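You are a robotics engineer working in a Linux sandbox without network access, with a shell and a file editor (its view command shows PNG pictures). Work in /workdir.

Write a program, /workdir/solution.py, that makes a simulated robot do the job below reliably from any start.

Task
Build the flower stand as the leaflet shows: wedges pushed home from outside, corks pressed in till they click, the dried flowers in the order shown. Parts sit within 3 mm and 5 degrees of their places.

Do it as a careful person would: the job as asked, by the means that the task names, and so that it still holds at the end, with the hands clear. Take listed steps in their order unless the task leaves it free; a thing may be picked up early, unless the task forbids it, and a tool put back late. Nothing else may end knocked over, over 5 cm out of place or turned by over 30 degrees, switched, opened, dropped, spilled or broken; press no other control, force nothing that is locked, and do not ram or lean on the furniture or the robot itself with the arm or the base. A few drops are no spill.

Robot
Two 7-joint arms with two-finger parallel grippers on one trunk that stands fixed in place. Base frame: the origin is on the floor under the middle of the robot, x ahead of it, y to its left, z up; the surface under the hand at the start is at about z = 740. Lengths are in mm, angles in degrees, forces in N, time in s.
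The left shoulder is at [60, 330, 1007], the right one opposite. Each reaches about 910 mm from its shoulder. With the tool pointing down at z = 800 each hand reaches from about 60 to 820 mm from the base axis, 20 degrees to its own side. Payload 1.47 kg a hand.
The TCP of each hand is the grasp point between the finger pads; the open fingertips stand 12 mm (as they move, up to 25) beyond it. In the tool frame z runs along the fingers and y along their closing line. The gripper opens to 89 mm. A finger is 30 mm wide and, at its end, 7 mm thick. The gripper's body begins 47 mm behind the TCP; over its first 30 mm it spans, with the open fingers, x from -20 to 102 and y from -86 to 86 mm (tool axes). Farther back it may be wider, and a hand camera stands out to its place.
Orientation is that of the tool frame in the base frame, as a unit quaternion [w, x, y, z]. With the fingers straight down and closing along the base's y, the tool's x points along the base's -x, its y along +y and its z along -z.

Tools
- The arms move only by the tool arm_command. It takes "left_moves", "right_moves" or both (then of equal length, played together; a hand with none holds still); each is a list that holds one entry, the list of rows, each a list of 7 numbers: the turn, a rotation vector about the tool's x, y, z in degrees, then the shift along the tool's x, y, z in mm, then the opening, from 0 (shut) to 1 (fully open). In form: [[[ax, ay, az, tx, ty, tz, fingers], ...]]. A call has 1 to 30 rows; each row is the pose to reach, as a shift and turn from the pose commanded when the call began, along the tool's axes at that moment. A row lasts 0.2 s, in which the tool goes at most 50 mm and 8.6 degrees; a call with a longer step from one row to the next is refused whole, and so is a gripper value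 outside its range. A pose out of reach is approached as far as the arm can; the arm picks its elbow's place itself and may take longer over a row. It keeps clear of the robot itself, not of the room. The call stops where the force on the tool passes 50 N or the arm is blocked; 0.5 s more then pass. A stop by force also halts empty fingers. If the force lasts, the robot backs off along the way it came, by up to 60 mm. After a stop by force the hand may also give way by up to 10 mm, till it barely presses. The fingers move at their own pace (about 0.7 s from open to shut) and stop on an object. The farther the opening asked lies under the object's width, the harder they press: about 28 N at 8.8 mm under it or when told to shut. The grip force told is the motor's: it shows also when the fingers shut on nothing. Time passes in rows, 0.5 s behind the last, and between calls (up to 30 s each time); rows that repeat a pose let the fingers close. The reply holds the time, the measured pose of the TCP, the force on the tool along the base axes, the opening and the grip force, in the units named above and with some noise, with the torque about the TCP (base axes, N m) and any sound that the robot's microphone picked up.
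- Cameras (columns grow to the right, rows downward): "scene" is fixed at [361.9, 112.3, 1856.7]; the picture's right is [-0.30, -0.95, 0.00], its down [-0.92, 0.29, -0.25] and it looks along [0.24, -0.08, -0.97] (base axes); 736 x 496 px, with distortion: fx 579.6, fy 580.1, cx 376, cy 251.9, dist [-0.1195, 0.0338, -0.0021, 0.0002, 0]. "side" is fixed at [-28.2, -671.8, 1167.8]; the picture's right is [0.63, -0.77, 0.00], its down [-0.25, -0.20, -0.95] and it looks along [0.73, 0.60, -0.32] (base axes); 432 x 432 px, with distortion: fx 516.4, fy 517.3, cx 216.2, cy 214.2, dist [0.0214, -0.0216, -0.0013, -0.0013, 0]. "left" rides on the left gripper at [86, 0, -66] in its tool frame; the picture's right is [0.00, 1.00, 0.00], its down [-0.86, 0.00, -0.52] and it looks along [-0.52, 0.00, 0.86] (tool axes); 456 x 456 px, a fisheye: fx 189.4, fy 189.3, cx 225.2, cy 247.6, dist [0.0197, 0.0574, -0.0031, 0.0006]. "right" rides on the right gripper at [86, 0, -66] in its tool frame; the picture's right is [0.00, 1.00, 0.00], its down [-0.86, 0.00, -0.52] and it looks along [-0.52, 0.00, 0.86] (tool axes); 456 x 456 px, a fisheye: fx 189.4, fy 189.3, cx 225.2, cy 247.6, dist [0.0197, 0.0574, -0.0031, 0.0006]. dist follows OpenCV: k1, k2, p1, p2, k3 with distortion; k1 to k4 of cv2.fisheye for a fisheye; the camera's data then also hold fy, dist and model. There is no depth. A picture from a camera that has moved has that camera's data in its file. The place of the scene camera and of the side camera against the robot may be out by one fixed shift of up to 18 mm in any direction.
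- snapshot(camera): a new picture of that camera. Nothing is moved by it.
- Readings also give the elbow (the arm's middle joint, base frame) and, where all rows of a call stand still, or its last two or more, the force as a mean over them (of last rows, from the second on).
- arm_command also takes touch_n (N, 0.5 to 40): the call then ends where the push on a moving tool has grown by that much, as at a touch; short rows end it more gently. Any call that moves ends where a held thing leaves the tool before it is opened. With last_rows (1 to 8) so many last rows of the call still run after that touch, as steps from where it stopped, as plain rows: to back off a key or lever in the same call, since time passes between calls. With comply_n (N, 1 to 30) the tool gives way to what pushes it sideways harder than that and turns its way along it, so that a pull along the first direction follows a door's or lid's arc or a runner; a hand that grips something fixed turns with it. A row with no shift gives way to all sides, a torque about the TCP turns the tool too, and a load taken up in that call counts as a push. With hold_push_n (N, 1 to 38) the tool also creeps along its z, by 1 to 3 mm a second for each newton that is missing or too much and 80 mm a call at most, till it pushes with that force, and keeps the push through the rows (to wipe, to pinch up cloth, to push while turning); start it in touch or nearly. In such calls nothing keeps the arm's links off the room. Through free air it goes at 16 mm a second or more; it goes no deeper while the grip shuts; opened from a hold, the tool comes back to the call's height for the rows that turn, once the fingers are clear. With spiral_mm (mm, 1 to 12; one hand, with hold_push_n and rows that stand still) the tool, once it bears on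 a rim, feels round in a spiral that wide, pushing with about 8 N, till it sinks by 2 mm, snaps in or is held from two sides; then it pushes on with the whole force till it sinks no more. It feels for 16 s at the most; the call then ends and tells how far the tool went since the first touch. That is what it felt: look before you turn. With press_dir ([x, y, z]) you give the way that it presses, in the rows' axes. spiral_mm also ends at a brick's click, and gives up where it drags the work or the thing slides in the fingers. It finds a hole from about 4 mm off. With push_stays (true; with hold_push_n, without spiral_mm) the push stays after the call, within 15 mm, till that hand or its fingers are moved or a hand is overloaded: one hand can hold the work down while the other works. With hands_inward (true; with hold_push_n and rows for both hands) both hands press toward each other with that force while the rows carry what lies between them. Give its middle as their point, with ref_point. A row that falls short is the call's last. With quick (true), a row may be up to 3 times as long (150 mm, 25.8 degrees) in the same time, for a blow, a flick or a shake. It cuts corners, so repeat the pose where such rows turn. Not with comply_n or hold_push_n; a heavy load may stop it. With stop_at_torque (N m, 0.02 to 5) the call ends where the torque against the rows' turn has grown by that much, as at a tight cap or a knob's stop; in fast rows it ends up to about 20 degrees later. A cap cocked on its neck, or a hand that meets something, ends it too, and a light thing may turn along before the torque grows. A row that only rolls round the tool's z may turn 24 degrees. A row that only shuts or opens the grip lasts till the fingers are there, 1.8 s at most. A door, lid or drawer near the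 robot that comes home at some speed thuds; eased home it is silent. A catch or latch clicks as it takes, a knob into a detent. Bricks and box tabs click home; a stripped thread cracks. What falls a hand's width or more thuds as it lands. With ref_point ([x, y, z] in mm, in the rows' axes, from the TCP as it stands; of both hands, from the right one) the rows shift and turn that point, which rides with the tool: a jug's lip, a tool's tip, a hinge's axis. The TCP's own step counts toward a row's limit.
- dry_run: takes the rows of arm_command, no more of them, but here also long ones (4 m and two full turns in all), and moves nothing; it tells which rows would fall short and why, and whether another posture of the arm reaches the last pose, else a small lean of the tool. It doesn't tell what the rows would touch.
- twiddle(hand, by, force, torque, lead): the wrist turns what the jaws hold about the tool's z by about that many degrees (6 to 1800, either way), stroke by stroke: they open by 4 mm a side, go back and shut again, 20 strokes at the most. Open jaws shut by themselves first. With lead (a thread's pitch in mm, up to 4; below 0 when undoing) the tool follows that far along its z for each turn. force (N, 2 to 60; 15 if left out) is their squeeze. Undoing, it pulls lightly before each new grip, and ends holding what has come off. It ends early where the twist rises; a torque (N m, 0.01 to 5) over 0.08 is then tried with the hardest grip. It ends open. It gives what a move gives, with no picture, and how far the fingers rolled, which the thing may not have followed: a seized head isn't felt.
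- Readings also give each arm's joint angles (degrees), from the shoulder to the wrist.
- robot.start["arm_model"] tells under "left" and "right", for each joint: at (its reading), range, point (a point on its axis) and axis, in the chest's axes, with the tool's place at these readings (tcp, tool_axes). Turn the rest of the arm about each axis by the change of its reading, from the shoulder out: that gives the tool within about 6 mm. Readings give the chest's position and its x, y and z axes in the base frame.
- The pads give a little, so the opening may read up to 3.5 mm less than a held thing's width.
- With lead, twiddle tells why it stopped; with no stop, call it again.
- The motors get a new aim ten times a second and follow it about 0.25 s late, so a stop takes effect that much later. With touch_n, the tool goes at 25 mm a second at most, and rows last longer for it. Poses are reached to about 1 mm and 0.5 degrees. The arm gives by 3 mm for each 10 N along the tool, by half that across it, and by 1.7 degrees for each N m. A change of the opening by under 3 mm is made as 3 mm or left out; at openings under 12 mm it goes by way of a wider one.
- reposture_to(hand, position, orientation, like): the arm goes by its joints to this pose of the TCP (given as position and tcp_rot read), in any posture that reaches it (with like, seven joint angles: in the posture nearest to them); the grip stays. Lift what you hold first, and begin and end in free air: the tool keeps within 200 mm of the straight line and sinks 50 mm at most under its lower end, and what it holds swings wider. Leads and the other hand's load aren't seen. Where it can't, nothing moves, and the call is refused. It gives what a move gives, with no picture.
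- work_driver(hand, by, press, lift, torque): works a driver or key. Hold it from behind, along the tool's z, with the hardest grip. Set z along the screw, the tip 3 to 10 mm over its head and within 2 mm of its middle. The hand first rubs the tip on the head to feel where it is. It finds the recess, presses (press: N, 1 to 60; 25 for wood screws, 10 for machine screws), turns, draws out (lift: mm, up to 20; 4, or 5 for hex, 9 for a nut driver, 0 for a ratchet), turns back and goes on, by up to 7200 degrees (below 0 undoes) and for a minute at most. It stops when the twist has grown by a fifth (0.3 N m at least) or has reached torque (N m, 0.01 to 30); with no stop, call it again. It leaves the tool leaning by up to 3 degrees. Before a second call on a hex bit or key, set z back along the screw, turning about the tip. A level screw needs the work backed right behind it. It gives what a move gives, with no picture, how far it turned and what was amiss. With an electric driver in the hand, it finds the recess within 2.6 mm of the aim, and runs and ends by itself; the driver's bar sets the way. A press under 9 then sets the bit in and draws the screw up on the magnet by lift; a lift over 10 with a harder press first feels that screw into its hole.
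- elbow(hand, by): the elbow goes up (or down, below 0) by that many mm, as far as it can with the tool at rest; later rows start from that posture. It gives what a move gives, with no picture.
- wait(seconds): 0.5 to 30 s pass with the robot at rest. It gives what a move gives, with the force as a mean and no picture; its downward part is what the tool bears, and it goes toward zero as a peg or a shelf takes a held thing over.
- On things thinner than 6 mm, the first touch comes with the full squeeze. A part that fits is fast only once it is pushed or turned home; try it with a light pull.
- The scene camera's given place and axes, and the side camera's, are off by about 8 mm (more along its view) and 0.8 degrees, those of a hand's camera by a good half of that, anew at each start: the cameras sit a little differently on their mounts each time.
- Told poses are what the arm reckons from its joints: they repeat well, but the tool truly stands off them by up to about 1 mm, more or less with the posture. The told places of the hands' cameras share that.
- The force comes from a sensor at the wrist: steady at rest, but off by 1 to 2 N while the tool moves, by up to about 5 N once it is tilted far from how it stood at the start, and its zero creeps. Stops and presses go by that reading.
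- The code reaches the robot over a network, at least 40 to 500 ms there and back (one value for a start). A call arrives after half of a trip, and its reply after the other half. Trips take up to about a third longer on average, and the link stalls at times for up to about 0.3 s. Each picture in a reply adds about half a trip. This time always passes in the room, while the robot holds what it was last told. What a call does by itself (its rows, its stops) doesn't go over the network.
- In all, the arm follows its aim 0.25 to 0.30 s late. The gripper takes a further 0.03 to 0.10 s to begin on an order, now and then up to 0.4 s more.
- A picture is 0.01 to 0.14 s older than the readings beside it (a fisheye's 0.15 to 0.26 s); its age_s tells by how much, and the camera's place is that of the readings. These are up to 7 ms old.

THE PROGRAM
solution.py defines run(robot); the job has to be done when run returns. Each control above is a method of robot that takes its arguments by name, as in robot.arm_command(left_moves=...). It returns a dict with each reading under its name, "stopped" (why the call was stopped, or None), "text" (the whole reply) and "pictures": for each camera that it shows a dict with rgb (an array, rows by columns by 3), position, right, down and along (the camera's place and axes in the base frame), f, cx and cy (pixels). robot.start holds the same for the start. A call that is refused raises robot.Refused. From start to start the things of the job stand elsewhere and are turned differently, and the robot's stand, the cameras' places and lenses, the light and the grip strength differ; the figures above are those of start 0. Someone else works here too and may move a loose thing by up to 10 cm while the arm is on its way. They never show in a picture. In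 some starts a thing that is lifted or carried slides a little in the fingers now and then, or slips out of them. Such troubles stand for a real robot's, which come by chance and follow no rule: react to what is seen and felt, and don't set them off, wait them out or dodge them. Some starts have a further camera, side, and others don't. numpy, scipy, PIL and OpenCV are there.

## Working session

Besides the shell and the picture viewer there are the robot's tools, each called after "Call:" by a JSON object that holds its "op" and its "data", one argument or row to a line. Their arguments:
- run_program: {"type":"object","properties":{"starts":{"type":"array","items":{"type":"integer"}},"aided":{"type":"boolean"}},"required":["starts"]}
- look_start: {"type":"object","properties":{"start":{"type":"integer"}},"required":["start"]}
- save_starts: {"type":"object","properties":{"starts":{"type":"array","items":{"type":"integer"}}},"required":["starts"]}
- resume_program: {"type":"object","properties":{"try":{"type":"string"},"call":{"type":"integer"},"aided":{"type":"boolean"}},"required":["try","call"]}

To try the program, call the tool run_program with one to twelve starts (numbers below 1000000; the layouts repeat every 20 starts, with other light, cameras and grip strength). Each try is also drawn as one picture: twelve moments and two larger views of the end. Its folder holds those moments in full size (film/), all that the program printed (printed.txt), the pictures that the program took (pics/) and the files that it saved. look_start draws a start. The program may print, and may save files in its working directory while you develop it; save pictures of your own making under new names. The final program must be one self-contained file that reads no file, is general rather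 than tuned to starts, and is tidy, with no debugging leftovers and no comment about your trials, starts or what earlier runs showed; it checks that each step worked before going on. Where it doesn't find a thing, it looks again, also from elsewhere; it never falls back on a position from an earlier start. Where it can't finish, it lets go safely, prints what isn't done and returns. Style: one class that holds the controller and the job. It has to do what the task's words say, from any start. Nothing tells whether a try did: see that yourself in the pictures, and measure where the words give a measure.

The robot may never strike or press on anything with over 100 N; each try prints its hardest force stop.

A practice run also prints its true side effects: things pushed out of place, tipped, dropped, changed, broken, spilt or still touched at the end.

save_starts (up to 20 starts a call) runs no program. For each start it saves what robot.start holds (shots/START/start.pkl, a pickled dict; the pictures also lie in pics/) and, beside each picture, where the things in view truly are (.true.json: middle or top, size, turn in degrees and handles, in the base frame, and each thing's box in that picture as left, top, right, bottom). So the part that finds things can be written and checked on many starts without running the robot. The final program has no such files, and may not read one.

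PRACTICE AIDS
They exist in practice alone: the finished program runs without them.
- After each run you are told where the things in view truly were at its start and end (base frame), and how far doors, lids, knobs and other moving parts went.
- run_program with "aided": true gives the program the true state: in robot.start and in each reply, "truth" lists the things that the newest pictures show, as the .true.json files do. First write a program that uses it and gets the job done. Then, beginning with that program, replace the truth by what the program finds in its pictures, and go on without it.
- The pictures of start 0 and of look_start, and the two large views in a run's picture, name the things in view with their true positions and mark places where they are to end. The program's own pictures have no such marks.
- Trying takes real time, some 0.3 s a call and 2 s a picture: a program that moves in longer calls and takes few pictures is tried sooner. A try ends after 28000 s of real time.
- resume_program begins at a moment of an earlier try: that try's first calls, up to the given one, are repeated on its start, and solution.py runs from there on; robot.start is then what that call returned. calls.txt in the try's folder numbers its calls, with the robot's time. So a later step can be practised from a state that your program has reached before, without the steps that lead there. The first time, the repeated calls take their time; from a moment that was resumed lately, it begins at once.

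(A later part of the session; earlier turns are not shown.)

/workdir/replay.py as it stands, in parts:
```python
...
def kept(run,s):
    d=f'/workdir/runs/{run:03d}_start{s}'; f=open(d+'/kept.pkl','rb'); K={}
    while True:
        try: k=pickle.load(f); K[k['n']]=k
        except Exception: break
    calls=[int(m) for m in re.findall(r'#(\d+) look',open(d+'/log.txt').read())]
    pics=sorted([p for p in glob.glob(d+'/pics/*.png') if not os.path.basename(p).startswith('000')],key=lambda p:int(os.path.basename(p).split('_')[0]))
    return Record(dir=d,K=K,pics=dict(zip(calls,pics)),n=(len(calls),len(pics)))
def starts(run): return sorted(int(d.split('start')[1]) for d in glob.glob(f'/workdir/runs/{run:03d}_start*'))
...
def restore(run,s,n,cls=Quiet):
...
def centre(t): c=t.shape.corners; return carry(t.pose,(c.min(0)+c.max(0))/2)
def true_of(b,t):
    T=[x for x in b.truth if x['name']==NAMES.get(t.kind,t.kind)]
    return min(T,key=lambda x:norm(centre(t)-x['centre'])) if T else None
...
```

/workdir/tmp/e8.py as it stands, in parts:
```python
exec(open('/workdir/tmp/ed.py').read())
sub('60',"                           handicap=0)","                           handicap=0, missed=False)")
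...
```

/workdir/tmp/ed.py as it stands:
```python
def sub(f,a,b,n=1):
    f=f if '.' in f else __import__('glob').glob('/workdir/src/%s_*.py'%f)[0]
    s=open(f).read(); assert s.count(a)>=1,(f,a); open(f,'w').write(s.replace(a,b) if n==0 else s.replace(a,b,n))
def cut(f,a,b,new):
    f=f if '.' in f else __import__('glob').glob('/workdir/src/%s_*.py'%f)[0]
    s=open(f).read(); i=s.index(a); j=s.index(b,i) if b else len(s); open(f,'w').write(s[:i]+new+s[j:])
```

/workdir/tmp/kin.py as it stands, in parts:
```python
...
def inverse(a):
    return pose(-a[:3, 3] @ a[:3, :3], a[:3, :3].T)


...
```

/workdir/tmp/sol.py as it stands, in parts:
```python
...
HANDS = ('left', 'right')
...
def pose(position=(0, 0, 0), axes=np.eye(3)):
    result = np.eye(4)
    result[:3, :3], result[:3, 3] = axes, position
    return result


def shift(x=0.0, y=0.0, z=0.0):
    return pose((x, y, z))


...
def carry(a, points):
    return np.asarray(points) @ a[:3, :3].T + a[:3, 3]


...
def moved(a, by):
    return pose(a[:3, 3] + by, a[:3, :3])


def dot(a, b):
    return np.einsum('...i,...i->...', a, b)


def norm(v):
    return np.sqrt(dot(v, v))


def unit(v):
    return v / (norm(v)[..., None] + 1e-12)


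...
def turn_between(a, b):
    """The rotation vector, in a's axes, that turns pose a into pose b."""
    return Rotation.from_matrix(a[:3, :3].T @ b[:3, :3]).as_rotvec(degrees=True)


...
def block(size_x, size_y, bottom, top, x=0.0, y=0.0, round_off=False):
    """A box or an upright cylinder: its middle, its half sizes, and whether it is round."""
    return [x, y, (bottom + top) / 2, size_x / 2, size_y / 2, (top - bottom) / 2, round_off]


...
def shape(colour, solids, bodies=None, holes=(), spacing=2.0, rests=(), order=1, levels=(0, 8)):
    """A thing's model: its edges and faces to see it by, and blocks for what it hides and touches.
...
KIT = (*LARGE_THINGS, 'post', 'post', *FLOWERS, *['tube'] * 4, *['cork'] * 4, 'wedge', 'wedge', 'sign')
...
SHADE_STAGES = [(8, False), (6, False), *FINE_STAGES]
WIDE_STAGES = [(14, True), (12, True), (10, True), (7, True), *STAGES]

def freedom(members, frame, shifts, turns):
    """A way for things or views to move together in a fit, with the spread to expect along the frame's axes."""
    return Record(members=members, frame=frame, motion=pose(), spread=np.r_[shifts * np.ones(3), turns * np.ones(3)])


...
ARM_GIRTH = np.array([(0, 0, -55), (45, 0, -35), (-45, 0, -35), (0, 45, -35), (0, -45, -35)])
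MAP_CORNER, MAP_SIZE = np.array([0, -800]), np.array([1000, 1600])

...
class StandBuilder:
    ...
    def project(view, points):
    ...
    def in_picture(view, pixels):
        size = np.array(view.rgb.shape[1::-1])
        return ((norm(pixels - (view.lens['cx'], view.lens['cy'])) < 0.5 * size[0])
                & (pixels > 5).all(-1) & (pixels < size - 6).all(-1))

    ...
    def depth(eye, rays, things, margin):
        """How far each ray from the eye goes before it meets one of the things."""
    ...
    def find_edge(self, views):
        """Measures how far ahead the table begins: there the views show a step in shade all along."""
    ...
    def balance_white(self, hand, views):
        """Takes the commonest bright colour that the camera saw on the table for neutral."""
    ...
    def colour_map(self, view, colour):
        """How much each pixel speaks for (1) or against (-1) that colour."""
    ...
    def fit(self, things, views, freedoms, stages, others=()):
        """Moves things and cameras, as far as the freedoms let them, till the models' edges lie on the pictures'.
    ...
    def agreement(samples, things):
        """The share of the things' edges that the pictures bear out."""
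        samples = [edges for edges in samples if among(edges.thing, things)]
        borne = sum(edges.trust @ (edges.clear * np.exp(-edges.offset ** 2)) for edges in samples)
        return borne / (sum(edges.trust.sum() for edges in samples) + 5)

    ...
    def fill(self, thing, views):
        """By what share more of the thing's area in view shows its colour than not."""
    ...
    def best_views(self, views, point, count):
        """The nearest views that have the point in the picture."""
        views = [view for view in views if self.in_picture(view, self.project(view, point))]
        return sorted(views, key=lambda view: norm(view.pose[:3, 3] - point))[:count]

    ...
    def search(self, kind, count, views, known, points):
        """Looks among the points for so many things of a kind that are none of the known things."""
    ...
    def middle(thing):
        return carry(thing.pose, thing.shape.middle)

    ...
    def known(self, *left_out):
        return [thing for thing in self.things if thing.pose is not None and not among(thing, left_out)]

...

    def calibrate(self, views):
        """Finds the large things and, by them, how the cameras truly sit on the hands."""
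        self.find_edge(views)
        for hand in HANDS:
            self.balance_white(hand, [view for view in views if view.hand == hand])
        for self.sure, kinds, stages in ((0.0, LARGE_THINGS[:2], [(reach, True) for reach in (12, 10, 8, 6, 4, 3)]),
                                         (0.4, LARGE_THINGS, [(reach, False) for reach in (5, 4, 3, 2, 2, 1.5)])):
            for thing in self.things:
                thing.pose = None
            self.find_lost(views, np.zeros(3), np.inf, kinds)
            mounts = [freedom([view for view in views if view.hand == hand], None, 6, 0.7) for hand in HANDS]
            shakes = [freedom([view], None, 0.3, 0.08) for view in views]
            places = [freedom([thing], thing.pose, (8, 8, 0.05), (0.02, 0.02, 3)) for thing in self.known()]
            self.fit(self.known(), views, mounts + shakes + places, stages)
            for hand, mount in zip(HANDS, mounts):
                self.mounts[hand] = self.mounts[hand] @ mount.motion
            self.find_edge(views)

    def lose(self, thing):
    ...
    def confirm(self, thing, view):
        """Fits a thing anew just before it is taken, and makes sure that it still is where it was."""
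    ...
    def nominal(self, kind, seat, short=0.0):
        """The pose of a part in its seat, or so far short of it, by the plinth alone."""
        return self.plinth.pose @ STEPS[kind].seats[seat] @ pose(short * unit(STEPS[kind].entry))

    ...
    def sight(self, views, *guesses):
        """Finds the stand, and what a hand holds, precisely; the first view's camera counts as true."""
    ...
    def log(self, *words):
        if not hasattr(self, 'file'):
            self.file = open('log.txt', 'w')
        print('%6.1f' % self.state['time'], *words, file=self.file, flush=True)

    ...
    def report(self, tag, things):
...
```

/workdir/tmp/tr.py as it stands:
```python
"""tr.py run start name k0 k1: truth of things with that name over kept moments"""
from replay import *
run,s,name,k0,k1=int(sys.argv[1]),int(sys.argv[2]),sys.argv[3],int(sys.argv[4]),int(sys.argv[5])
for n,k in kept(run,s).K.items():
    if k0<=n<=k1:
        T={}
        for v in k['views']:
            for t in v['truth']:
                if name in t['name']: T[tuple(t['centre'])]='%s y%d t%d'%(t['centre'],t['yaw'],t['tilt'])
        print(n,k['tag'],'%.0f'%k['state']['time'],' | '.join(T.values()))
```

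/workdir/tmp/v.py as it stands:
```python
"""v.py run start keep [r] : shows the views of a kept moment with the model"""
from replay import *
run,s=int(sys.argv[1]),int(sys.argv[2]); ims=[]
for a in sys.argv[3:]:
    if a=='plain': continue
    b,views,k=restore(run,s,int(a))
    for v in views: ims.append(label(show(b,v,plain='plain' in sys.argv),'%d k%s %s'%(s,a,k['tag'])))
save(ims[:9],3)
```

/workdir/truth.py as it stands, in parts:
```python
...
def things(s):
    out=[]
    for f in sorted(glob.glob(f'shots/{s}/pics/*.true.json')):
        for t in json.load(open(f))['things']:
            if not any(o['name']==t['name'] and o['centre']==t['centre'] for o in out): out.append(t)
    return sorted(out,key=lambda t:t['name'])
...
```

View /workdir/tmp/o.png

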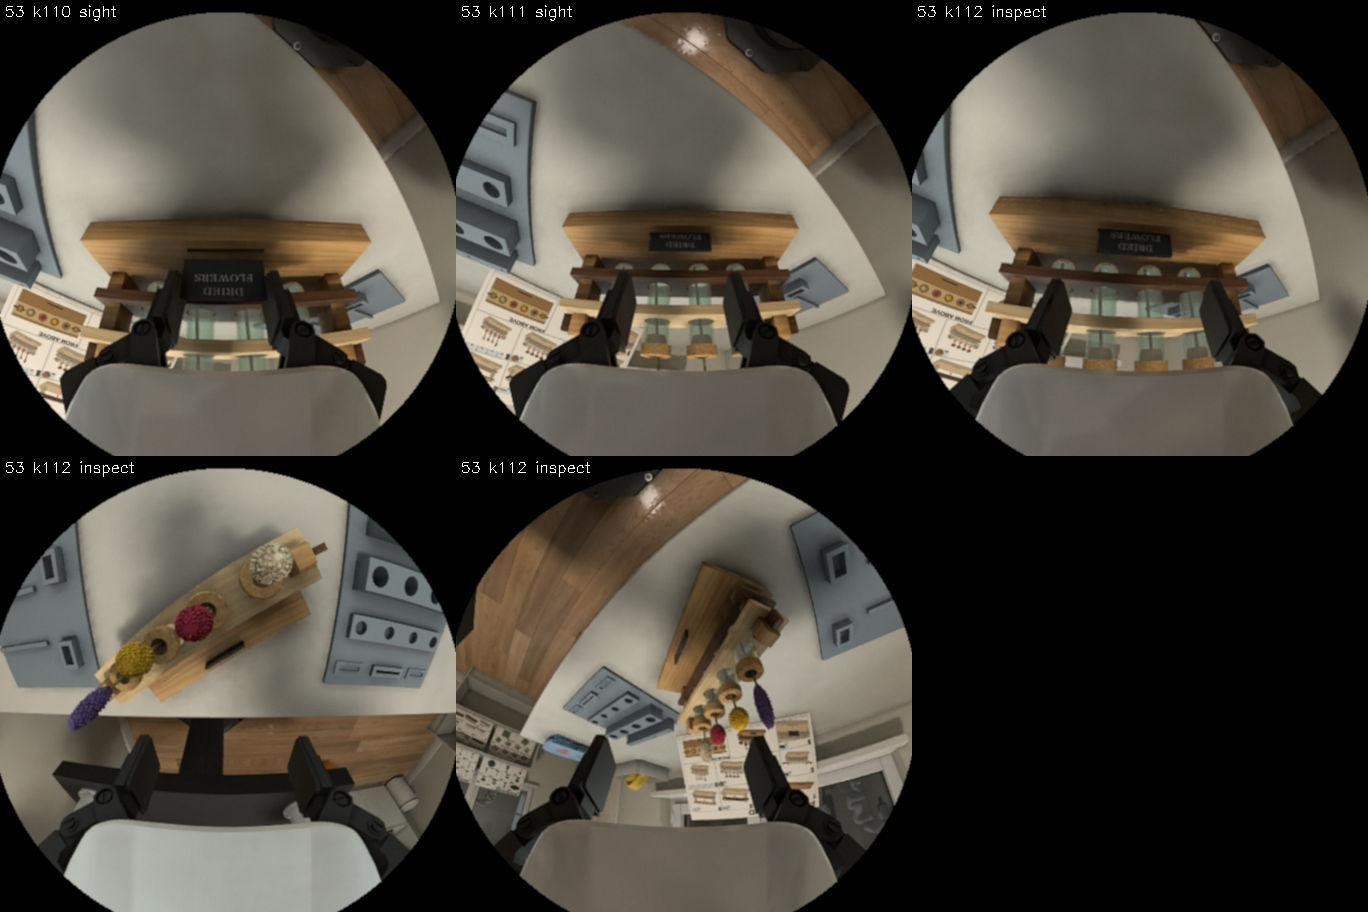

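```bash
cd /workdir; cat > tmp/sgc.py <<'E'
from replay import *
def tints(b,t,v):
    b.colour_map(v,'slate')
    P,N=carry(t.pose,t.shape.middle+(t.shape.faces.points-t.shape.middle)*(0.85,1,0.8)),t.shape.faces.normals@t.pose[:3,:3].T
    eye=v.pose[:3,3]; px=b.project(v,P); rays=unit(P-eye)
    ok=(b.depth(eye,rays,[*b.known(t),v.gripper],1.5)>norm(P-eye)-2)&(-dot(unit(N),rays)>0.25)&b.in_picture(v,px)
    if ok.sum()<5: return None
    return cv2.remap(v.tints,px[ok][None],None,cv2.INTER_LINEAR)[0]
for s in starts(10):
    R=kept(10,s); out=[]
    for n,k in R.K.items():
        sg=k['things'][-1]
        if sg['pose'] is None: continue
        if k['tag']=='confirm' and k['more']['thing']==len(KIT)-1 or k['tag']=='sight' and (sg['seat'] is not None) or n==2:
            b,views,k=restore(10,s,n if n>2 else 1)
            if n==2:
                b.mounts,b.whites=dict(R.K[2]['mounts']),dict(R.K[2]['whites'])
                for t,o in zip(b.things,R.K[2]['things']): t.pose=o['pose']
                for v in views: v.pose=v.gripper.pose@b.mounts[v.hand]
                views=b.best_views(views,b.middle(b.things[-1]),3)
            for v in views:
                T=tints(b,b.things[-1],v)
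                if T is not None: out.append('%s %.2f %.3f %.1f'%('T' if n==2 else k['tag'][0],*np.median(T,0)))
            if n==2:
                T=tints(b,b.things[4],views[0]); out.append('tray %.2f %.3f %.1f (%.1f)'%(*np.median(T,0),np.percentile(T[:,2],10)))
    print(s,' | '.join(out))
E
./py tmp/sgc.py
```

```text
41 T -0.14 -0.019 -0.9 | T -0.13 -0.010 -0.9 | T -0.14 -0.018 -1.3 | tray -0.19 -0.009 -0.7 (-1.4) | c -0.18 -0.003 -1.4 | s -0.10 -0.010 -1.1 | s -0.07 -0.009 -1.2 | s 0.22 -0.009 -1.0
43 T -0.13 0.004 -0.9 | T -0.28 0.008 -0.9 | T -0.31 0.006 -1.2 | tray -0.19 0.005 -0.7 (-1.2) | c -0.31 0.008 -0.8 | s -0.15 0.005 -1.4 | s -0.10 0.000 -1.5 | s 0.01 -0.000 -1.1
45 T -0.16 -0.011 -0.9 | T -0.16 -0.001 -0.8 | T -0.15 -0.001 -1.2 | tray -0.21 0.000 -0.6 (-1.3) | c -0.17 0.002 -1.4 | s -0.11 -0.001 -1.1 | s -0.06 0.000 -1.1 | s -0.08 -0.004 -1.1
46 T -0.16 -0.003 -0.9 | T -0.15 -0.004 -1.0 | T -0.14 -0.006 -0.8 | tray -0.19 -0.002 -0.4 (-1.1) | c -0.13 0.003 -1.4 | s -0.06 -0.002 -1.0 | s -0.06 -0.001 -1.0 | s 0.10 -0.005 -1.3
47 T -0.15 -0.011 -0.8 | T -0.19 -0.003 -1.0 | T -0.20 -0.001 -1.0 | tray -0.22 0.000 -0.7 (-1.3) | c -0.13 -0.005 -1.3 | s -0.12 -0.005 -1.1 | s -0.04 -0.009 -1.0 | s 0.21 -0.005 -1.2
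49 T -0.17 -0.005 -0.9 | T -0.22 0.002 -1.2 | T -0.15 -0.008 -0.8 | tray -0.21 0.001 -0.6 (-1.3) | c -0.17 -0.004 -1.3 | s -0.07 -0.006 -1.1 | s 0.07 -0.003 -1.0 | s -0.14 -0.002 -1.1
52 T -0.15 -0.001 -0.9 | T -0.23 0.013 -1.1 | T -0.25 0.019 -1.3 | tray -0.21 0.005 -0.5 (-1.2)
53 T -0.11 -0.009 -0.9 | T -0.18 0.016 -1.4 | T -0.16 0.018 -1.6 | tray -0.19 0.000 -0.6 (-1.1) | c -0.17 0.023 -1.5 | s -0.00 -0.002 -1.7 | c -0.19 -0.002 -0.5 | c -0.21 -0.001 -0.7
54 T -0.17 -0.014 -0.8 | T -0.21 -0.003 -0.8 | T -0.21 -0.004 -1.1 | tray -0.25 -0.007 -0.7 (-1.1)
55 T -0.14 -0.004 -1.0 | T -0.20 0.004 -1.1 | T -0.20 0.009 -1.2 | tray -0.24 0.000 -0.8 (-1.5)
58 T -0.21 0.001 -1.1 | T -0.26 0.009 -1.3 | T -0.13 -0.002 -0.9 | tray -0.21 0.000 -0.7 (-1.1)
71 T -0.16 -0.010 -0.8 | T -0.23 0.000 -1.0 | T -0.22 -0.002 -1.0 | tray -0.21 0.000 -0.6 (-1.3) | c -0.15 0.007 -1.4 | s -0.10 -0.004 -1.2 | s -0.08 -0.003 -1.1 | s 0.11 -0.015 -1.4
```

```bash
cd /workdir; cat runs/00[6-9]_start*/log.txt runs/010_start*/log.txt | grep ' check sign' | awk '{printf "%s ",$4}'; echo; cat > tmp/sgf.py <<'E'
from replay import *
out=[]
for s in (41,43,46,53):
    R=kept(10,s)
    for n,k in R.K.items():
        if k['tag']=='sight' and not k['load'] and k['things'][-1]['seat'] is None and n%3==0:
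            b,views,k=restore(10,s,n); t=b.things[-1]; t.seat=0; t.pose=b.nominal('sign',0)
            try: b.sight(views)
            except RuntimeError: continue
            if t.seen>20: out.append('%.2f/%.2f'%(t.edges,b.fill(t,views)))
print(*sorted(out))
E
./py tmp/sgf.py
```

```text
0.57/0.29 0.65/0.31 0.61/0.54 0.57/0.24 0.54/0.31 0.65/0.56 0.59/0.30 0.54/0.20 0.60/0.38 0.67/0.14 0.61/-0.51 0.66/0.35 
0.03/-0.48 0.09/-0.88 0.12/-0.77 0.13/-0.83 0.14/-0.78 0.15/-0.62 0.16/-0.62 0.16/-0.76 0.17/-0.75 0.17/-0.76 0.18/-0.64 0.20/-0.73 0.20/-0.80 0.23/-0.80 0.24/-0.78 0.25/-0.79 0.27/-0.74 0.27/-0.81 0.27/-0.81 0.40/-0.68
```

```bash
cd /workdir; W=260 ./lg.py 10 55 255 470 q 2>/dev/null | grep -v 'sight \|slid' | head -60; W=160 ./lg.py 10 55 330 410 2>/dev/null | grep '#' | head -50
```

```text
269 k19 confirm wedge edges 0.66 fill 0.81 moved 0.6
 confirm wedge (459.9 -283.1 743.9) y89 t93 ERR[-0.1 -1.1 0.9 y0 t3]
277 SETBACK the fingers missed the wedge
299 k20 search wedge 82 79 [459.3 -279.9 744.] fill 0.81 edges 0.50 False
 inspect wedge (459.3 -279.9 744.0) y88 t92 ERR[0.3 0.1 1.0 y0 t2]
 way out wedge 1648 [12.5 11.9 12.1 12.6 12.2 12.2 12.4 12.2] []
 way out wedge 2172 [10.7 3.] ['tube']
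 way out tube 287 [0.4] []
 PLAN tube left seat None cost 16.0 grasp 2 [457. -227. 786.] park [683. 78. 740.]
338 k21 confirm tube edges 0.42 fill 0.60 moved 1.2
 confirm tube (457.0 -226.3 786.0) y68 t0L ERR[0.0 0.7 0.0 y0 t0]
370 k22 search tube 97 94 [684.4 77.7 786.] fill 0.91 edges 0.49 True
 inspect tube (684.4 77.7 786.0) y81 t0L ERR[0.4 -0.3 -0.0 y0 t0]
 PLAN wedge right seat None cost 39.4 grasp 34 [459. -280. 744.] park [430. 91. 740.]
381 k23 confirm wedge edges 0.60 fill 0.69 moved 0.5
 confirm wedge (458.8 -280.1 743.9) y88 t92 ERR[-0.2 -0.1 0.9 y0 t2]
405 SETBACK the wedge slipped out of the fingers
420 k24 inspect wedge LOST
 way out wedge 1653 [17. 17.7 16.4 17.2 16.9 18.6 17.6 16.7 17.3] []
 PLAN wedge right seat None cost 79.9 grasp 68 loose [614. -30. 743.] park [445. -337. 743.]
432 k25 confirm wedge edges 0.63 fill 0.71 moved 1.1
 confirm wedge (613.1 -29.2 743.0) y26 t90L ERR[-0.9 0.8 -0.0 y0 t0]
465 k26 search wedge 53 53 [438. -329.8 744.1] fill 0.77 edges 0.67 False
 inspect wedge (438.0 -329.8 744.1) y20 t90 ERR[-0.0 0.2 1.1 y0 t-0] | wedge LOST
 PLAN wedge right seat None cost 29.5 grasp 35 [438. -330. 744.] park [437. -33. 740.]
335 #114 r r20 [261.4 -459.5 1081.] l0 w 88.9
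338 #115 l r11 [457.5 -227.6 897.2] l0 w 35.3
#116Ll  k21 confirm tube edges 0.42 fill 0.60 moved 1.2
342 #117 l r14 t3 [456.6 -226.6 836.7] l0 w 35.3
344 #118 l r1 [456.7 -226.7 836.8] l0 w 24.3
346 #119 l r5 [457.2 -225.9 882.1] l0 w 24.3
350 #120 l r17 [682.9 77.1 860.8] l0 w 24.3
353 #121 l r6 t3 [683.9 77.5 837.2] l0 w 24.3 TOUCH6
355 #122 l r7 [683.3 77.2 897.7] l0 w 34.6
358 #123 l r5 [680.6 58.6 884.1] l0 w 88.9
#124Ll 364 #125 l r18 [665.9 85.3 885.8] l0 w 88.9
#126Ll 370 #127 l r24 [645.8 46.5 923.1] l25 w 88.9
#128Ll  k22 search tube 97 94 [684.4 77.7 786.] fill 0.91 edges 0.49 True
381 #129 r r14 [448.5 -279.6 825.6] l2 w 45.6
#130Lr  k23 confirm wedge edges 0.60 fill 0.69 moved 0.5
386 #131 r r13 t3 [451. -279.8 766.6] l2 w 45.6
387 #132 r r1 [450.7 -279.8 766.6] l2 w 38.0
389 #133 r r5 [450.2 -280.2 811.5] l2 w 38.0
395 #134 l r22 [498.2 395.4 1072.3] l17 w 88.9
400 #135 l r22 [260.8 459.8 1080.7] l0 w 88.9
402 #136 r r5 [449.8 -280.2 911.7] l2 w 38.0
405 #137 r repost [460.2 -185.3 898.3] l37 w 0.0 stopped (right hand): the held thing left the tool; the commanded pose is now the measured one thud
409 #138 r r10 [468. -188.1 920.3] l25 w 88.9 thud
#139Lr 
```

```bash
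cd /workdir; grep -H 'slipped out\|turned in the' runs/00[5-9]_start*/log.txt runs/010_start*/log.txt | sed 's/runs.//; s/.log.txt//' | awk '{print $1,$2,$5,$6,$7}' | tr '\n' ';'; echo; ls -d runs/00[5-9]_* runs/010_* | wc -l; ./py tmp/tr.py 10 55 wedge 17 27;  W=160 ./lg.py 10 55 262 280 2>/dev/null | head; ./py tmp/v.py 10 55 19 23
```

```text
008_start24: 63.7 post slipped out;008_start25: 212.7 wedge slipped out;008_start32: 660.7 wedge slipped out;010_start55: 404.7 wedge slipped out;010_start58: 118.3 post slipped out;
57
17 inspect 226 [614.0, -30.0, 743.0] y26 t90 | [460.0, -282.0, 743.0] y90 t90
18 inspect 251 [614.0, -30.0, 743.0] y26 t90 | [460.0, -282.0, 743.0] y90 t90
19 confirm 269 [614.0, -30.0, 743.0] y26 t90 | [460.0, -282.0, 743.0] y90 t90
20 inspect 299 [614.0, -30.0, 743.0] y26 t90 | [459.0, -280.0, 743.0] y89 t90
21 confirm 338 [614.0, -30.0, 743.0] y26 t90 | [459.0, -280.0, 743.0] y89 t90
22 inspect 370 [614.0, -30.0, 743.0] y26 t90 | [459.0, -280.0, 743.0] y89 t90
23 confirm 381 [614.0, -30.0, 743.0] y26 t90 | [459.0, -280.0, 743.0] y89 t90
24 inspect 420 [614.0, -30.0, 743.0] y26 t90 | [207.0, -189.0, 3.0] y129 t90
25 confirm 432 [614.0, -30.0, 743.0] y26 t90 | [207.0, -189.0, 3.0] y129 t90
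26 inspect 465 [438.0, -330.0, 743.0] y20 t90 | [207.0, -189.0, 3.0] y129 t90
27 confirm 483 [438.0, -330.0, 743.0] y20 t90 | [207.0, -189.0, 3.0] y129 t90
269 #102 r r9 [466.4 -333.4 823.6] l30 w 15.6
#103Lr  k19 confirm wedge edges 0.66 fill 0.81 moved 0.6
 confirm wedge (459.9 -283.1 743.9) y89 t93 ERR[-0.1 -1.1 0.9 y0 t3]
273 #104 r r13 t3 [465.8 -304.4 770.5] l30 w 15.6
275 #105 r r1 [465.7 -304.7 771.3] l30 F [-0.5, -0.2, 1.7] w 0.0
277 #106 r r7 [466. -334.4 822.5] l30 w 16.0
 SETBACK the fingers missed the wedge
```

View /workdir/tmp/o.png

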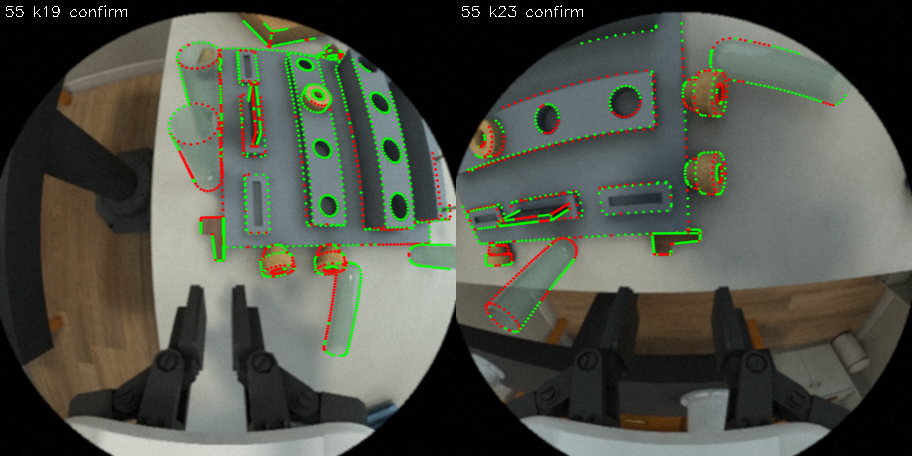

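```bash
cd /workdir; cat > tmp/wg.py <<'E'
import re,glob,numpy as np
def tip(w): return np.sqrt(55**2-(w/2-9)**2)-30
for f in sorted(glob.glob('runs/00[7-9]_start*/log.txt')+glob.glob('runs/010_start*/log.txt')):
    L=open(f).read().split('\n')
    for i,l in enumerate(L):
        m=re.search(r'PLAN (wedge|sign) (\w+) seat (\w+) cost \S+ grasp (\d+) (loose)?',l)
        if not m: continue
        j=i+1
        while j<len(L) and 'PLAN' not in L[j]: j+=1
        B=L[i+1:j]; c=[k for k,x in enumerate(B) if re.search(r'confirm (wedge|sign) \(',x)]
        if not c: continue
        conf=re.search(r'\(\S+ \S+ (\S+)\) y\S+ t(\d+L?) ERR\[(\S+ \S+ \S+)',B[c[0]])
        if not conf or float(conf[1])>747: continue
        g=[re.search(r'rows1 \[\s*\S+\s+\S+\s+([\d.]+)\s*\] lean (\d+).* w ([\d.]+)',x) for x in B[c[0]:]]; g=[x for x in g if x]
        sb=[x.split('SETBACK')[1] for x in B if 'SETBACK' in x]
        if g: print(f[5:16],l.split()[0],m[1],'g',m[4],m[5] or '','seat',m[3],'z',conf[1],'t',conf[2],'lean',g[0][2],'w',g[0][3],'tip %.1f'%(float(g[0][1])-tip(float(g[0][3]))*np.cos(np.radians(float(g[0][2])))-15*np.sin(np.radians(float(g[0][2])))-740),sb[:1])
E
./py tmp/wg.py
```

```text
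008_start25 190.4 wedge g 52  seat None z 744.3 t 90 lean 0 w 37.9 tip 3.1 [' the wedge slipped out of the fingers']
008_start25 507.0 wedge g 68 loose seat None z 743.0 t 90L lean 6 w 14.4 tip 1.9 []
008_start28 291.7 wedge g 68 loose seat None z 743.5 t 91 lean 0 w 14.0 tip 2.6 []
008_start28 339.2 wedge g 52  seat None z 742.9 t 90L lean 0 w 37.8 tip 1.5 []
008_start30 509.3 wedge g 68 loose seat None z 743.9 t 90 lean 12 w 8.7 tip 2.3 []
008_start32 383.2 wedge g 68 loose seat None z 743.0 t 90L lean 6 w 42.0 tip 1.7 []
008_start32 429.7 wedge g 52  seat None z 743.0 t 90L lean 0 w 38.0 tip 1.3 []
008_start32 524.4 wedge g 68 loose seat None z 743.1 t 90L lean 12 w 0.0 tip 2.3 [' the fingers missed the wedge']
008_start32 553.6 wedge g 68 loose seat None z 743.1 t 90L lean 6 w 8.0 tip 0.7 []
008_start32 601.6 wedge g 35  seat None z 742.9 t 90L lean 0 w 38.0 tip 1.4 []
008_start39 272.6 wedge g 68 loose seat None z 743.0 t 90L lean 0 w 0.0 tip 2.3 [' the fingers missed the wedge']
008_start39 310.4 wedge g 68 loose seat None z 744.1 t 94 lean 0 w 0.0 tip 2.7 [' the fingers missed the wedge']
008_start39 339.7 wedge g 68 loose seat None z 744.1 t 91 lean 0 w 9.3 tip 1.0 []
008_start39 418.8 wedge g 52  seat None z 743.0 t 90L lean 0 w 38.0 tip 1.1 []
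009_start23 334.9 wedge g 68 loose seat None z 746.0 t 109 lean 30 w 42.0 tip 2.9 []
009_start23 381.9 wedge g 34  seat None z 744.3 t 90 lean 0 w 38.0 tip 2.8 [' it found no way there; nothing moved']
009_start29 240.3 wedge g 34  seat None z 743.0 t 90L lean 0 w 38.1 tip 1.0 []
009_start35 237.9 wedge g 68 loose seat None z 743.7 t 89 lean 6 w 8.1 tip 1.6 []
009_start35 287.6 wedge g 34  seat None z 744.2 t 89 lean 1 w 0.0 tip 2.7 [' the fingers missed the wedge']
009_start36 309.1 wedge g 52  seat None z 743.0 t 90L lean 0 w 38.0 tip 1.0 []
010_start43 353.6 wedge g 68 loose seat None z 745.9 t 110 lean 0 w 42.0 tip 2.5 []
010_start43 409.7 wedge g 32  seat None z 744.4 t 91 lean 1 w 37.9 tip 2.1 []
010_start45 393.9 wedge g 50  seat None z 743.1 t 90L lean 0 w 38.1 tip 1.5 []
010_start49 260.5 wedge g 34  seat None z 744.0 t 90 lean 1 w 38.0 tip 2.2 []
010_start55 250.7 wedge g 68 loose seat None z 743.9 t 93 lean 30 w 0.0 tip 2.8 [' the fingers missed the wedge']
010_start55 370.3 wedge g 34  seat None z 743.9 t 92 lean 2 w 38.0 tip 2.0 [' the wedge slipped out of the fingers']
010_start55 419.8 wedge g 68 loose seat None z 743.0 t 90L lean 12 w 38.4 tip 1.9 []
010_start55 464.9 wedge g 35  seat None z 743.8 t 90 lean 0 w 38.0 tip 1.8 []
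```

```bash
cd /workdir; grep -n 'PLAN globe\|does not go' runs/010_start41/log.txt; T=$(grep 'PLAN globe' runs/010_start41/log.txt | head -1 | awk '{print int($1)}'); W=200 ./lg.py 10 41 $T $((T+210)) 2>/dev/null | awk 'NR<26 || NR>62' | head -75
```

```text
776: 916.6 PLAN globe amaranth right seat 0 cost 7.0 grasp 2  [ 702. -302.  879.] 
868: 992.2 SETBACK the globe amaranth does not go in
869: 992.2 PLAN globe amaranth right seat None cost 28.7 grasp 10  [ 549.   51. 1009.] park [ 427. -169.  741.]
890:1026.6 PLAN globe amaranth left seat 0 cost 11.6 grasp 5  [452. -45. 750.] 
917 #402 l r7 [510.1 10.1 904.8] l75 F [-1.0, -2.3, 1.1] w 28.0
#403Ll  k81 sight 0.51 0.49 moved 0.4 plin 0.67/24 pale 0.52/65 dark 0.43/20 post 0.37/35 lave 0.39/47 bill 0.24/40 tube 0.21/13 tube 0.23/18 cork 0.53/44 cork 0.51/7 cork 0.58/54 cork 0.61/22 wedg 0.29/14
 sight plinth (527.8 54.0 751.3) y-64 t0L ERR[0.8 -1.0 0.3 y-0 t0] | wedge (590.8 -34.4 840.5) y-64 t0L ERR[-0.2 -0.4 0.5 y1 t0]
 check bill 0.24/0.27
 PLAN globe amaranth right seat 0 cost 7.0 grasp 2 [702. -302. 879.]
919 #404 r r1 [258.5 -459.5 1079.1] l0 w 16.0
921 #405 r repost [487.6 -389.1 1021.4] l27 w 16.0
924 #406 r repost [684.6 -377.6 869.8] l74 w 16.0
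#407Lr  k82 confirm globe amaranth edges 0.66 fill 0.79 moved 0.4
 confirm globe amaranth (700.3 -304.1 819.5) y-103 t1 ERR[-0.7 -1.1 -0.5 y0 t0]
927 #408 r r12 t3 [696.6 -321.2 853.7] l74 w 16.0
928 #409 r r1 [696.6 -321.5 853.7] l74 w 2.4
930 #410 r r5 [696.6 -321.6 897.8] l74 w 2.4
931 #411 l r3 [510.1 9.6 955.] l75 F [-0.8, -2.3, 1.3] w 28.0
933 #412 l repost [521.7 275.2 1010.9] l45 F [-1.4, -1.9, 0.3] w 28.0
935 #413 l repost [402.9 424.5 1066.6] l20 w 28.0
937 #414 l repost [260.4 459.4 1080.1] l0 w 28.0
942 #415 r r19 [561.2 25.6 982.] l75 w 2.4
#416Lr  k83 sight skipped 8
943 #417 r r3 [562.3 25. 976.6] l75 w 2.4
946 #418 r r18 t3 [562.5 24.8 937.8] l75 w 2.4 TOUCH10
 lowered globe amaranth left 47.8 [0. 0. 0.]
948 #419 r r5 [561.4 25.3 983.1] l75 w 2.4
#420Lr  k84 sight skipped 7
949 #421 r r3 [562.6 25.4 975.7] l75 w 2.4
988 #453 r r1 [561.9 25.5 982.3] l75 w 2.4
#454Lr  k95 sight skipped 8
990 #455 r r4 [557.9 34.6 976.9] l75 w 2.4
991 #456 r r18 t3 [558.1 34.7 972.7] l75 w 2.4 TOUCH3
 lowered globe amaranth left 82.7 [-4.4 9. 0.]
992 #457 r r1 [557.6 34.7 983.] l75 w 2.4
 SETBACK the globe amaranth does not go in
 PLAN globe amaranth right seat None cost 28.7 grasp 10 [549. 51. 1009.] park [427. -169. 741.]
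997 #458 r r1 [557.5 34.7 1008.] l75 w 2.4
998 #459 r repost [457.9 9.2 908.6] l31 w 2.4
1000 #460 r repost [448.4 -67.3 941.6] l11 w 2.4
1002 #461 r r7 [447.1 -66.7 792.1] l11 w 2.4
1004 #462 r r7 t3 [448.4 -67.2 771.8] l11 w 2.4 TOUCH7
1007 #463 r r7 [451.3 -55.6 831.2] l11 w 16.0
1012 #464 r r19 [468.6 -53.8 964.7] l0 w 88.8
#465Lr 1017 #466 r r22 [498.7 -59.5 959.] l13 w 88.8
1022 #467 r r22 [519.6 -65.3 953.1] l25 w 88.8
#468Lr 1027 #469 r r18 [418.5 -101.8 954.6] l25 w 88.8
#470Lr  k96 search globe amaranth 47 46 [452.1 -44.7 750.2] fill 0.92 edges 0.65 True
 inspect globe amaranth (439.7 -102.9 746.3) y-95 t86L ERR[-1.3 -0.9 0.3 y0 t0]
 PLAN globe amaranth left seat 0 cost 11.6 grasp 5 [452. -45. 750.]
1032 #471 r r18 [259.9 -459.5 1079.8] l0 w 88.8
1037 #472 l r15 [499.7 146.1 1001.4] l2 F [-1.3, -1.6, -0.1] w 16.0
1042 #473 l r15 [443.8 -80.3 827.7] l4 w 16.0
#474Ll  k97 confirm globe amaranth edges 0.56 fill 0.75 moved 1.4
 confirm globe amaranth (441.0 -102.6 746.3) y-102 t86L ERR[-0.0 -0.6 0.3 y0 t0]
1045 #475 l r12 t3 [446.9 -77.2 768.9] l4 F [-1.3, -1.5, 0.1] w 16.0
1046 #476 l r1 [446.9 -77.1 769.] l4 F [-1.1, -1.6, 0.4] w 2.4
1048 #477 l r5 [447.2 -77.2 813.8] l4 F [-1.2, -1.7, 0.1] w 2.4
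1050 #478 l r6 [446.2 -77. 939.1] l4 F [-1.0, -1.7, 0.2] w 2.4
1051 #479 l repost [496.4 24.4 926.4] l50 F [-1.4, -2.1, 1.0] w 2.4
1053 #480 l repost [535.1 33.7 1026.8] l90 F [-1.2, -2.3, 1.9] w 2.4
1054 #481 l r3 [534.8 31.8 976.5] l90 F [-1.0, -2.2, 2.2] w 2.4
#482Ll  k98 sight 0.49 0.48 moved 1.8 pale 0.62/22 post 0.55/12 lave 0.07/48 bill 0.44/49 tube 0.21/25 tube 0.36/21 tube 0.37/23 tube 0.44/10 cork 0.49/27 cork 0.30/45 cork 0.62/42 cork 0.63/43 glob 0.57/52
 sight plinth (526.5 55.2 750.7) y-64 t0L ERR[-0.5 0.2 -0.3 y0 t0] | globe amaranth (553.5 41.2 948.6) y-154 t0L ERR[0.5 0.2 -0.4 y0 t0]
1056 #483 l r1 [533.3 33.9 976.5] l90 F [-1.4, -2.2, 2.0] w 2.4
#484Ll  k99 sight 0.50 0.48 moved 0.7 pale 0.66/19 post 0.54/12 lave 0.16/48 bill 0.43/48 tube 0.21/24 tube 0.41/20 tube 0.38/23 tube 0.41/10 cork 0.55/28 cork 0.31/45 cork 0.59/41 cork 0.54/43 glob 0.60/52
 sight plinth (525.8 55.3 750.5) y-64 t0L ERR[-1.2 0.3 -0.5 y-0 t0] | globe amaranth (552.1 43.4 948.6) y-154 t0L ERR[0.1 0.4 -0.4 y0 t0]
1058 #485 l r3 [532.5 34.2 969.9] l90 F [-1.1, -2.0, 2.3] w 2.4
1062 #486 l r18 t3 [532.6 33.8 882.7] l90 F [-0.9, -2.0, 2.1] w 2.4
 lowered globe amaranth left 0.4 [0. 0. 0.]
1063 #487 l r1 [532.6 33.8 882.9] l90 F [-1.2, -2.5, 2.1] w 14.8
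1065 #488 l r1 [532.6 33.7 882.9] l90 F [-1.1, -2.3, 2.1] w 17.6
1066 #489 l r1 [532.6 33.7 882.9] l90 F [-1.3, -2.2, 2.2] w 20.8
1068 #490 l r7 [478.8 7.9 883.4] l90 F [-1.3, -2.3, 2.2] w 26.0
#491Ll  k100 sight 0.64 0.63 moved 1.0 plin 0.75/110 pale 0.79/156 dark 0.75/128 post 0.65/97 post 0.62/97 lave 0.55/53 bill 0.45/52 glob 0.49/52 tube 0.34/65 tube 0.48/66 tube 0.50/67 tube 0.46/66 cork 0.51/
 sight plinth (526.6 55.2 751.1) y-64 t0L ERR[-0.4 0.2 0.1 y-0 t0] | wedge (590.2 -34.9 840.3) y-64 t0L ERR[-0.8 0.1 0.3 y1 t0]
 check glob 0.49/0.77
 PLAN bunny tail left seat 0 cost 5.9 grasp 2 [703. -191. 886.]
1075 #492 l r24 [568.6 -78.5 899.7] l78 F [-1.1, -2.0, 1.9] w 16.0
```

```bash
cd /workdir; ./py tmp/v.py 10 41 81 83 84 ; ./py tmp/tr.py 10 41 stem 81 86
```

```text
81 sight 917 [515.0, 123.0, 848.0] y16 t2 | [534.0, 83.0, 837.0] y-37 t5 | [701.0, -303.0, 820.0] y-90 t1 | [701.0, -191.0, 826.0] y-90 t1
82 confirm 924 [515.0, 123.0, 848.0] y16 t2 | [534.0, 83.0, 837.0] y-37 t5 | [701.0, -303.0, 820.0] y-90 t1 | [701.0, -191.0, 826.0] y-90 t1
83 sight 942 [515.0, 123.0, 848.0] y16 t2 | [534.0, 83.0, 837.0] y-37 t5 | [555.0, 39.0, 946.0] y-47 t8 | [701.0, -191.0, 826.0] y-90 t2
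84 sight 948 [514.0, 122.0, 848.0] y16 t3 | [534.0, 83.0, 837.0] y-37 t5 | [555.0, 40.0, 947.0] y-47 t7 | [701.0, -191.0, 826.0] y-90 t2
85 sight 954 [513.0, 123.0, 848.0] y16 t4 | [534.0, 83.0, 837.0] y-37 t5 | [556.0, 39.0, 947.0] y-47 t8 | [701.0, -191.0, 826.0] y-90 t2
86 sight 960 [514.0, 123.0, 848.0] y16 t4 | [534.0, 82.0, 837.0] y-37 t5 | [558.0, 35.0, 947.0] y-47 t7 | [701.0, -191.0, 826.0] y-90 t2
```

View /workdir/tmp/o.png

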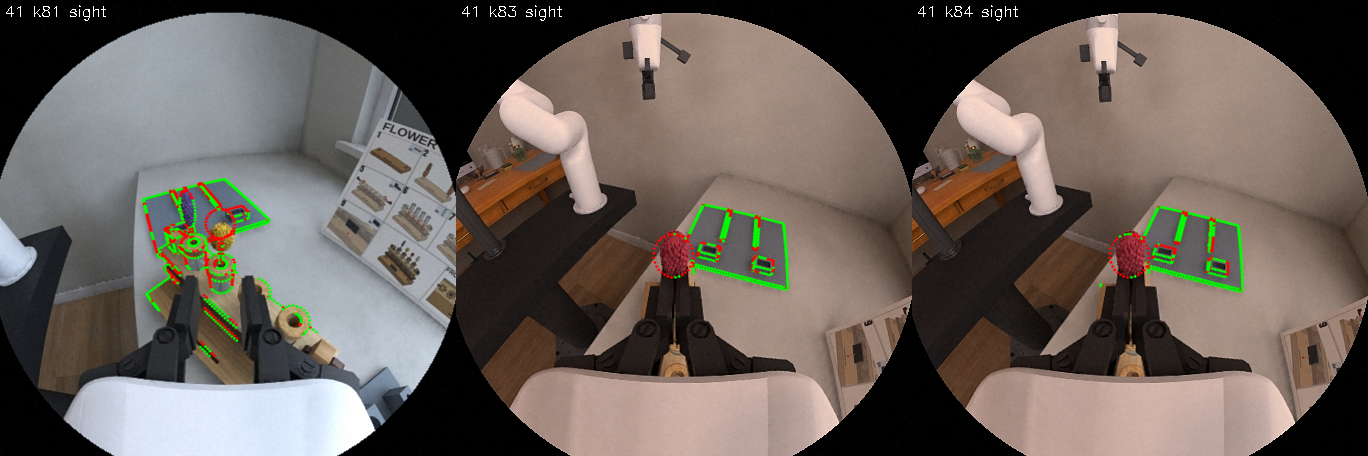

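```bash
cd /workdir; cat > tmp/e1.py <<'E'
exec(open('/workdir/tmp/ed.py').read())
sub('15',"""MAP_CORNER, MAP_SIZE""","""OPEN_FINGERS = shape('black', [block(30, 8, -25, 9.7, y=y + 0.5) for y in (-48.6, 48.6)], spacing=1.5)
MAP_CORNER, MAP_SIZE""")
sub('50','''    def calibrate(self, views):
        """Finds the large things and, by them, how the cameras truly sit on the hands."""
        self.find_edge(views)
        for hand in HANDS:
            self.balance_white(hand, [view for view in views if view.hand == hand])
''','''    def sight_fingers(self, hand, views):
        """Shifts a camera on its mount till the open fingers lie where its pictures show them."""
        black = 1 - 2 * np.minimum(np.max([view.shades[..., 0] for view in views], 0), 1)
        fingers, nothing = Record(pose=pose(), shape=OPEN_FINGERS), Record(pose=shift(z=-1000), shape=OPEN_FINGERS)
        fits = [(0.3, self.mounts[hand])]
        for aside in (0, -10, 10):
            view = Record(pose=moved(self.mounts[hand], aside * Y), lens=views[0].lens, rgb=views[0].rgb,
                          colours={'black': black}, gripper=nothing)
            samples = self.fit([fingers], [view], [freedom([view], None, 6, 0.01)], OUTLINE_STAGES)
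            fits.append((self.agreement(samples, [fingers]), view.pose))
        mount = max(fits, key=lambda fit: fit[0])[1]
        self.log('fingers', hand, np.round([fit[0] for fit in fits], 2), (inverse(self.mounts[hand]) @ mount)[:3, 3].round(1))  #DBG
        for view in views:
            view.pose = view.pose @ inverse(self.mounts[hand]) @ mount
        self.mounts[hand] = mount

    def calibrate(self, views):
        """Finds the large things and, by them and the fingers, how the cameras truly sit on the hands."""
        own = {hand: [view for view in views if view.hand == hand] for hand in HANDS}
        for hand in HANDS:
            self.sight_fingers(hand, own[hand])
        self.find_edge(views)
        for hand in HANDS:
            self.balance_white(hand, own[hand])
''')
sub('50',"mounts = [freedom([view for view in views if view.hand == hand], None, 6, 0.7) for hand in HANDS]","mounts = [freedom(own[hand], None, 0.5, 0.7) for hand in HANDS]")
sub('50',"""                self.mounts[hand] = self.mounts[hand] @ mount.motion
""","""                self.mounts[hand] = self.mounts[hand] @ mount.motion
                self.sight_fingers(hand, own[hand])
""")
sub('14',"WIDE_STAGES = ","OUTLINE_STAGES = [(reach, True) for reach in (20, 16, 12, 8, 5, 3, 2, 1.5)]\nWIDE_STAGES = ")
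E
./py tmp/e1.py; cat > tmp/cal2.py <<'E'
"""recalibrates each start and measures the errors of confirm fits of level things with old and new mounts"""
from replay import *
tot={'old':[],'new':[]}
for s in map(int,sys.argv[1:]):
    R=kept(10,s); b,views,k=restore(10,s,1); b.calibrate(views); new=dict(b.mounts); old=R.K[2]['mounts']
    print(s,*[l[8:] for l in b.lines if l.startswith('fingers')][2:],sep=' | ')
    b.report('',b.known()[:3]); print('   ',re.findall(r'ERR\[[^\]]*\]',b.lines[-1]),*['%s d%s r%s'%(h[0],(inverse(old[h])@new[h])[:3,3].round(1),turn_between(old[h],new[h]).round(2)) for h in HANDS])
    E={(n,h):[] for n in tot for h in HANDS}
    for n,k in R.K.items():
        if k['tag']=='confirm' and n<120:
            for name,m in (('old',old),('new',new)):
                b,views,k=restore(10,s,n); v=views[0]; v.pose=v.gripper.pose@m[v.hand]; t=b.things[k['more']['thing']]
                if not t.level or t.kind=='tube': continue
                try: b.confirm(t,v)
                except RuntimeError: continue
                tr=true_of(b,t); E[name,v.hand].append(centre(t)-tr['centre'])
    print('   ',*['%s %s n%d %.2f'%(n,h[0],len(e),np.sqrt(np.mean(np.array(e)[:,:2]**2)*2)) for (n,h),e in E.items() if e],sep=' | ')
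    for (n,h),e in E.items(): tot[n]+=e
for n,e in tot.items(): print(n,len(e),np.sqrt(np.mean(np.array(e)[:,:2]**2)*2))
E
(./py tmp/cal2.py 41 43 45 46 47 49 > tmp/o1.txt 2>&1 &  sleep 2; ./py tmp/cal2.py 52 53 54 55 58 71 > tmp/o2.txt 2>&1; wait); cat tmp/o1.txt tmp/o2.txt | cut -c1-260
```

```text
41 | left [0.3  0.45 0.45 0.45] [-0.8  0.4  1.6] | right [0.3  0.49 0.49 0.49] [-0.3 -0.1  0.3] | left [0.3  0.47 0.47 0.46] [-0.   0.7  0.3] | right [0.3  0.49 0.49 0.49] [-0.1 -0.2  0. ]
    ['ERR[0.1 -0.2 -0.1 y-0 t0]', 'ERR[1.0 0.9 0.1 y-1 t0]', 'ERR[0.5 1.3 0.1 y-1 t0]'] l d[0.  0.8 0.7] r[ 0.   -0.    0.01] r d[ 0.  -0.1  0.1] r[ 0.01 -0.01 -0.01]
Traceback (most recent call last):
  File "/workdir/tmp/cal2.py", line 16, in <module>
    tr=true_of(b,t); E[name,v.hand].append(centre(t)-tr['centre'])
                                                     ~~^^^^^^^^^^
TypeError: 'NoneType' object is not subscriptable
52 | left [0.3  0.48 0.48 0.48] [-0.3  0.4  0.7] | right [0.3  0.49 0.49 0.48] [ 0.2  0.2 -0.3] | left [0.3  0.48 0.48 0.48] [-0.2  0.4 -0.1] | right [0.3 0.5 0.5 0.5] [-0.2  0.   0.2]
    ['ERR[0.5 0.9 -0.2 y0 t0]', 'ERR[0.5 1.4 0.2 y-0 t0]', 'ERR[-0.4 1.4 0.4 y-0 t0]'] l d[-0.3  0.7 -0.3] r[ 0.01  0.02 -0.01] r d[-0.3  0.2 -0. ] r[ 0.01  0.01 -0.01]
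    | old l n1 0.47 | old r n2 1.35 | new l n1 0.91 | new r n2 1.47
53 | left [0.3  0.47 0.47 0.47] [-0.3  0.1  0.8] | right [0.3  0.45 0.45 0.45] [-0.2  0.7  0.7] | left [0.3  0.47 0.47 0.47] [-0.1  0.3 -0.3] | right [0.3  0.45 0.45 0.45] [-0.1  0.   0.7]
    ['ERR[0.5 -0.6 -0.1 y0 t0]', 'ERR[0.6 0.0 0.2 y0 t0]', 'ERR[0.4 0.0 0.2 y0 t0]'] l d[ 0.1  0.6 -0.3] r[ 0.04 -0.01 -0.  ] r d[-0.   0.4  1.1] r[ 0.04 -0.01  0.  ]
Traceback (most recent call last):
  File "/workdir/tmp/cal2.py", line 16, in <module>
    tr=true_of(b,t); E[name,v.hand].append(centre(t)-tr['centre'])
                                                     ~~^^^^^^^^^^
TypeError: 'NoneType' object is not subscriptable
```

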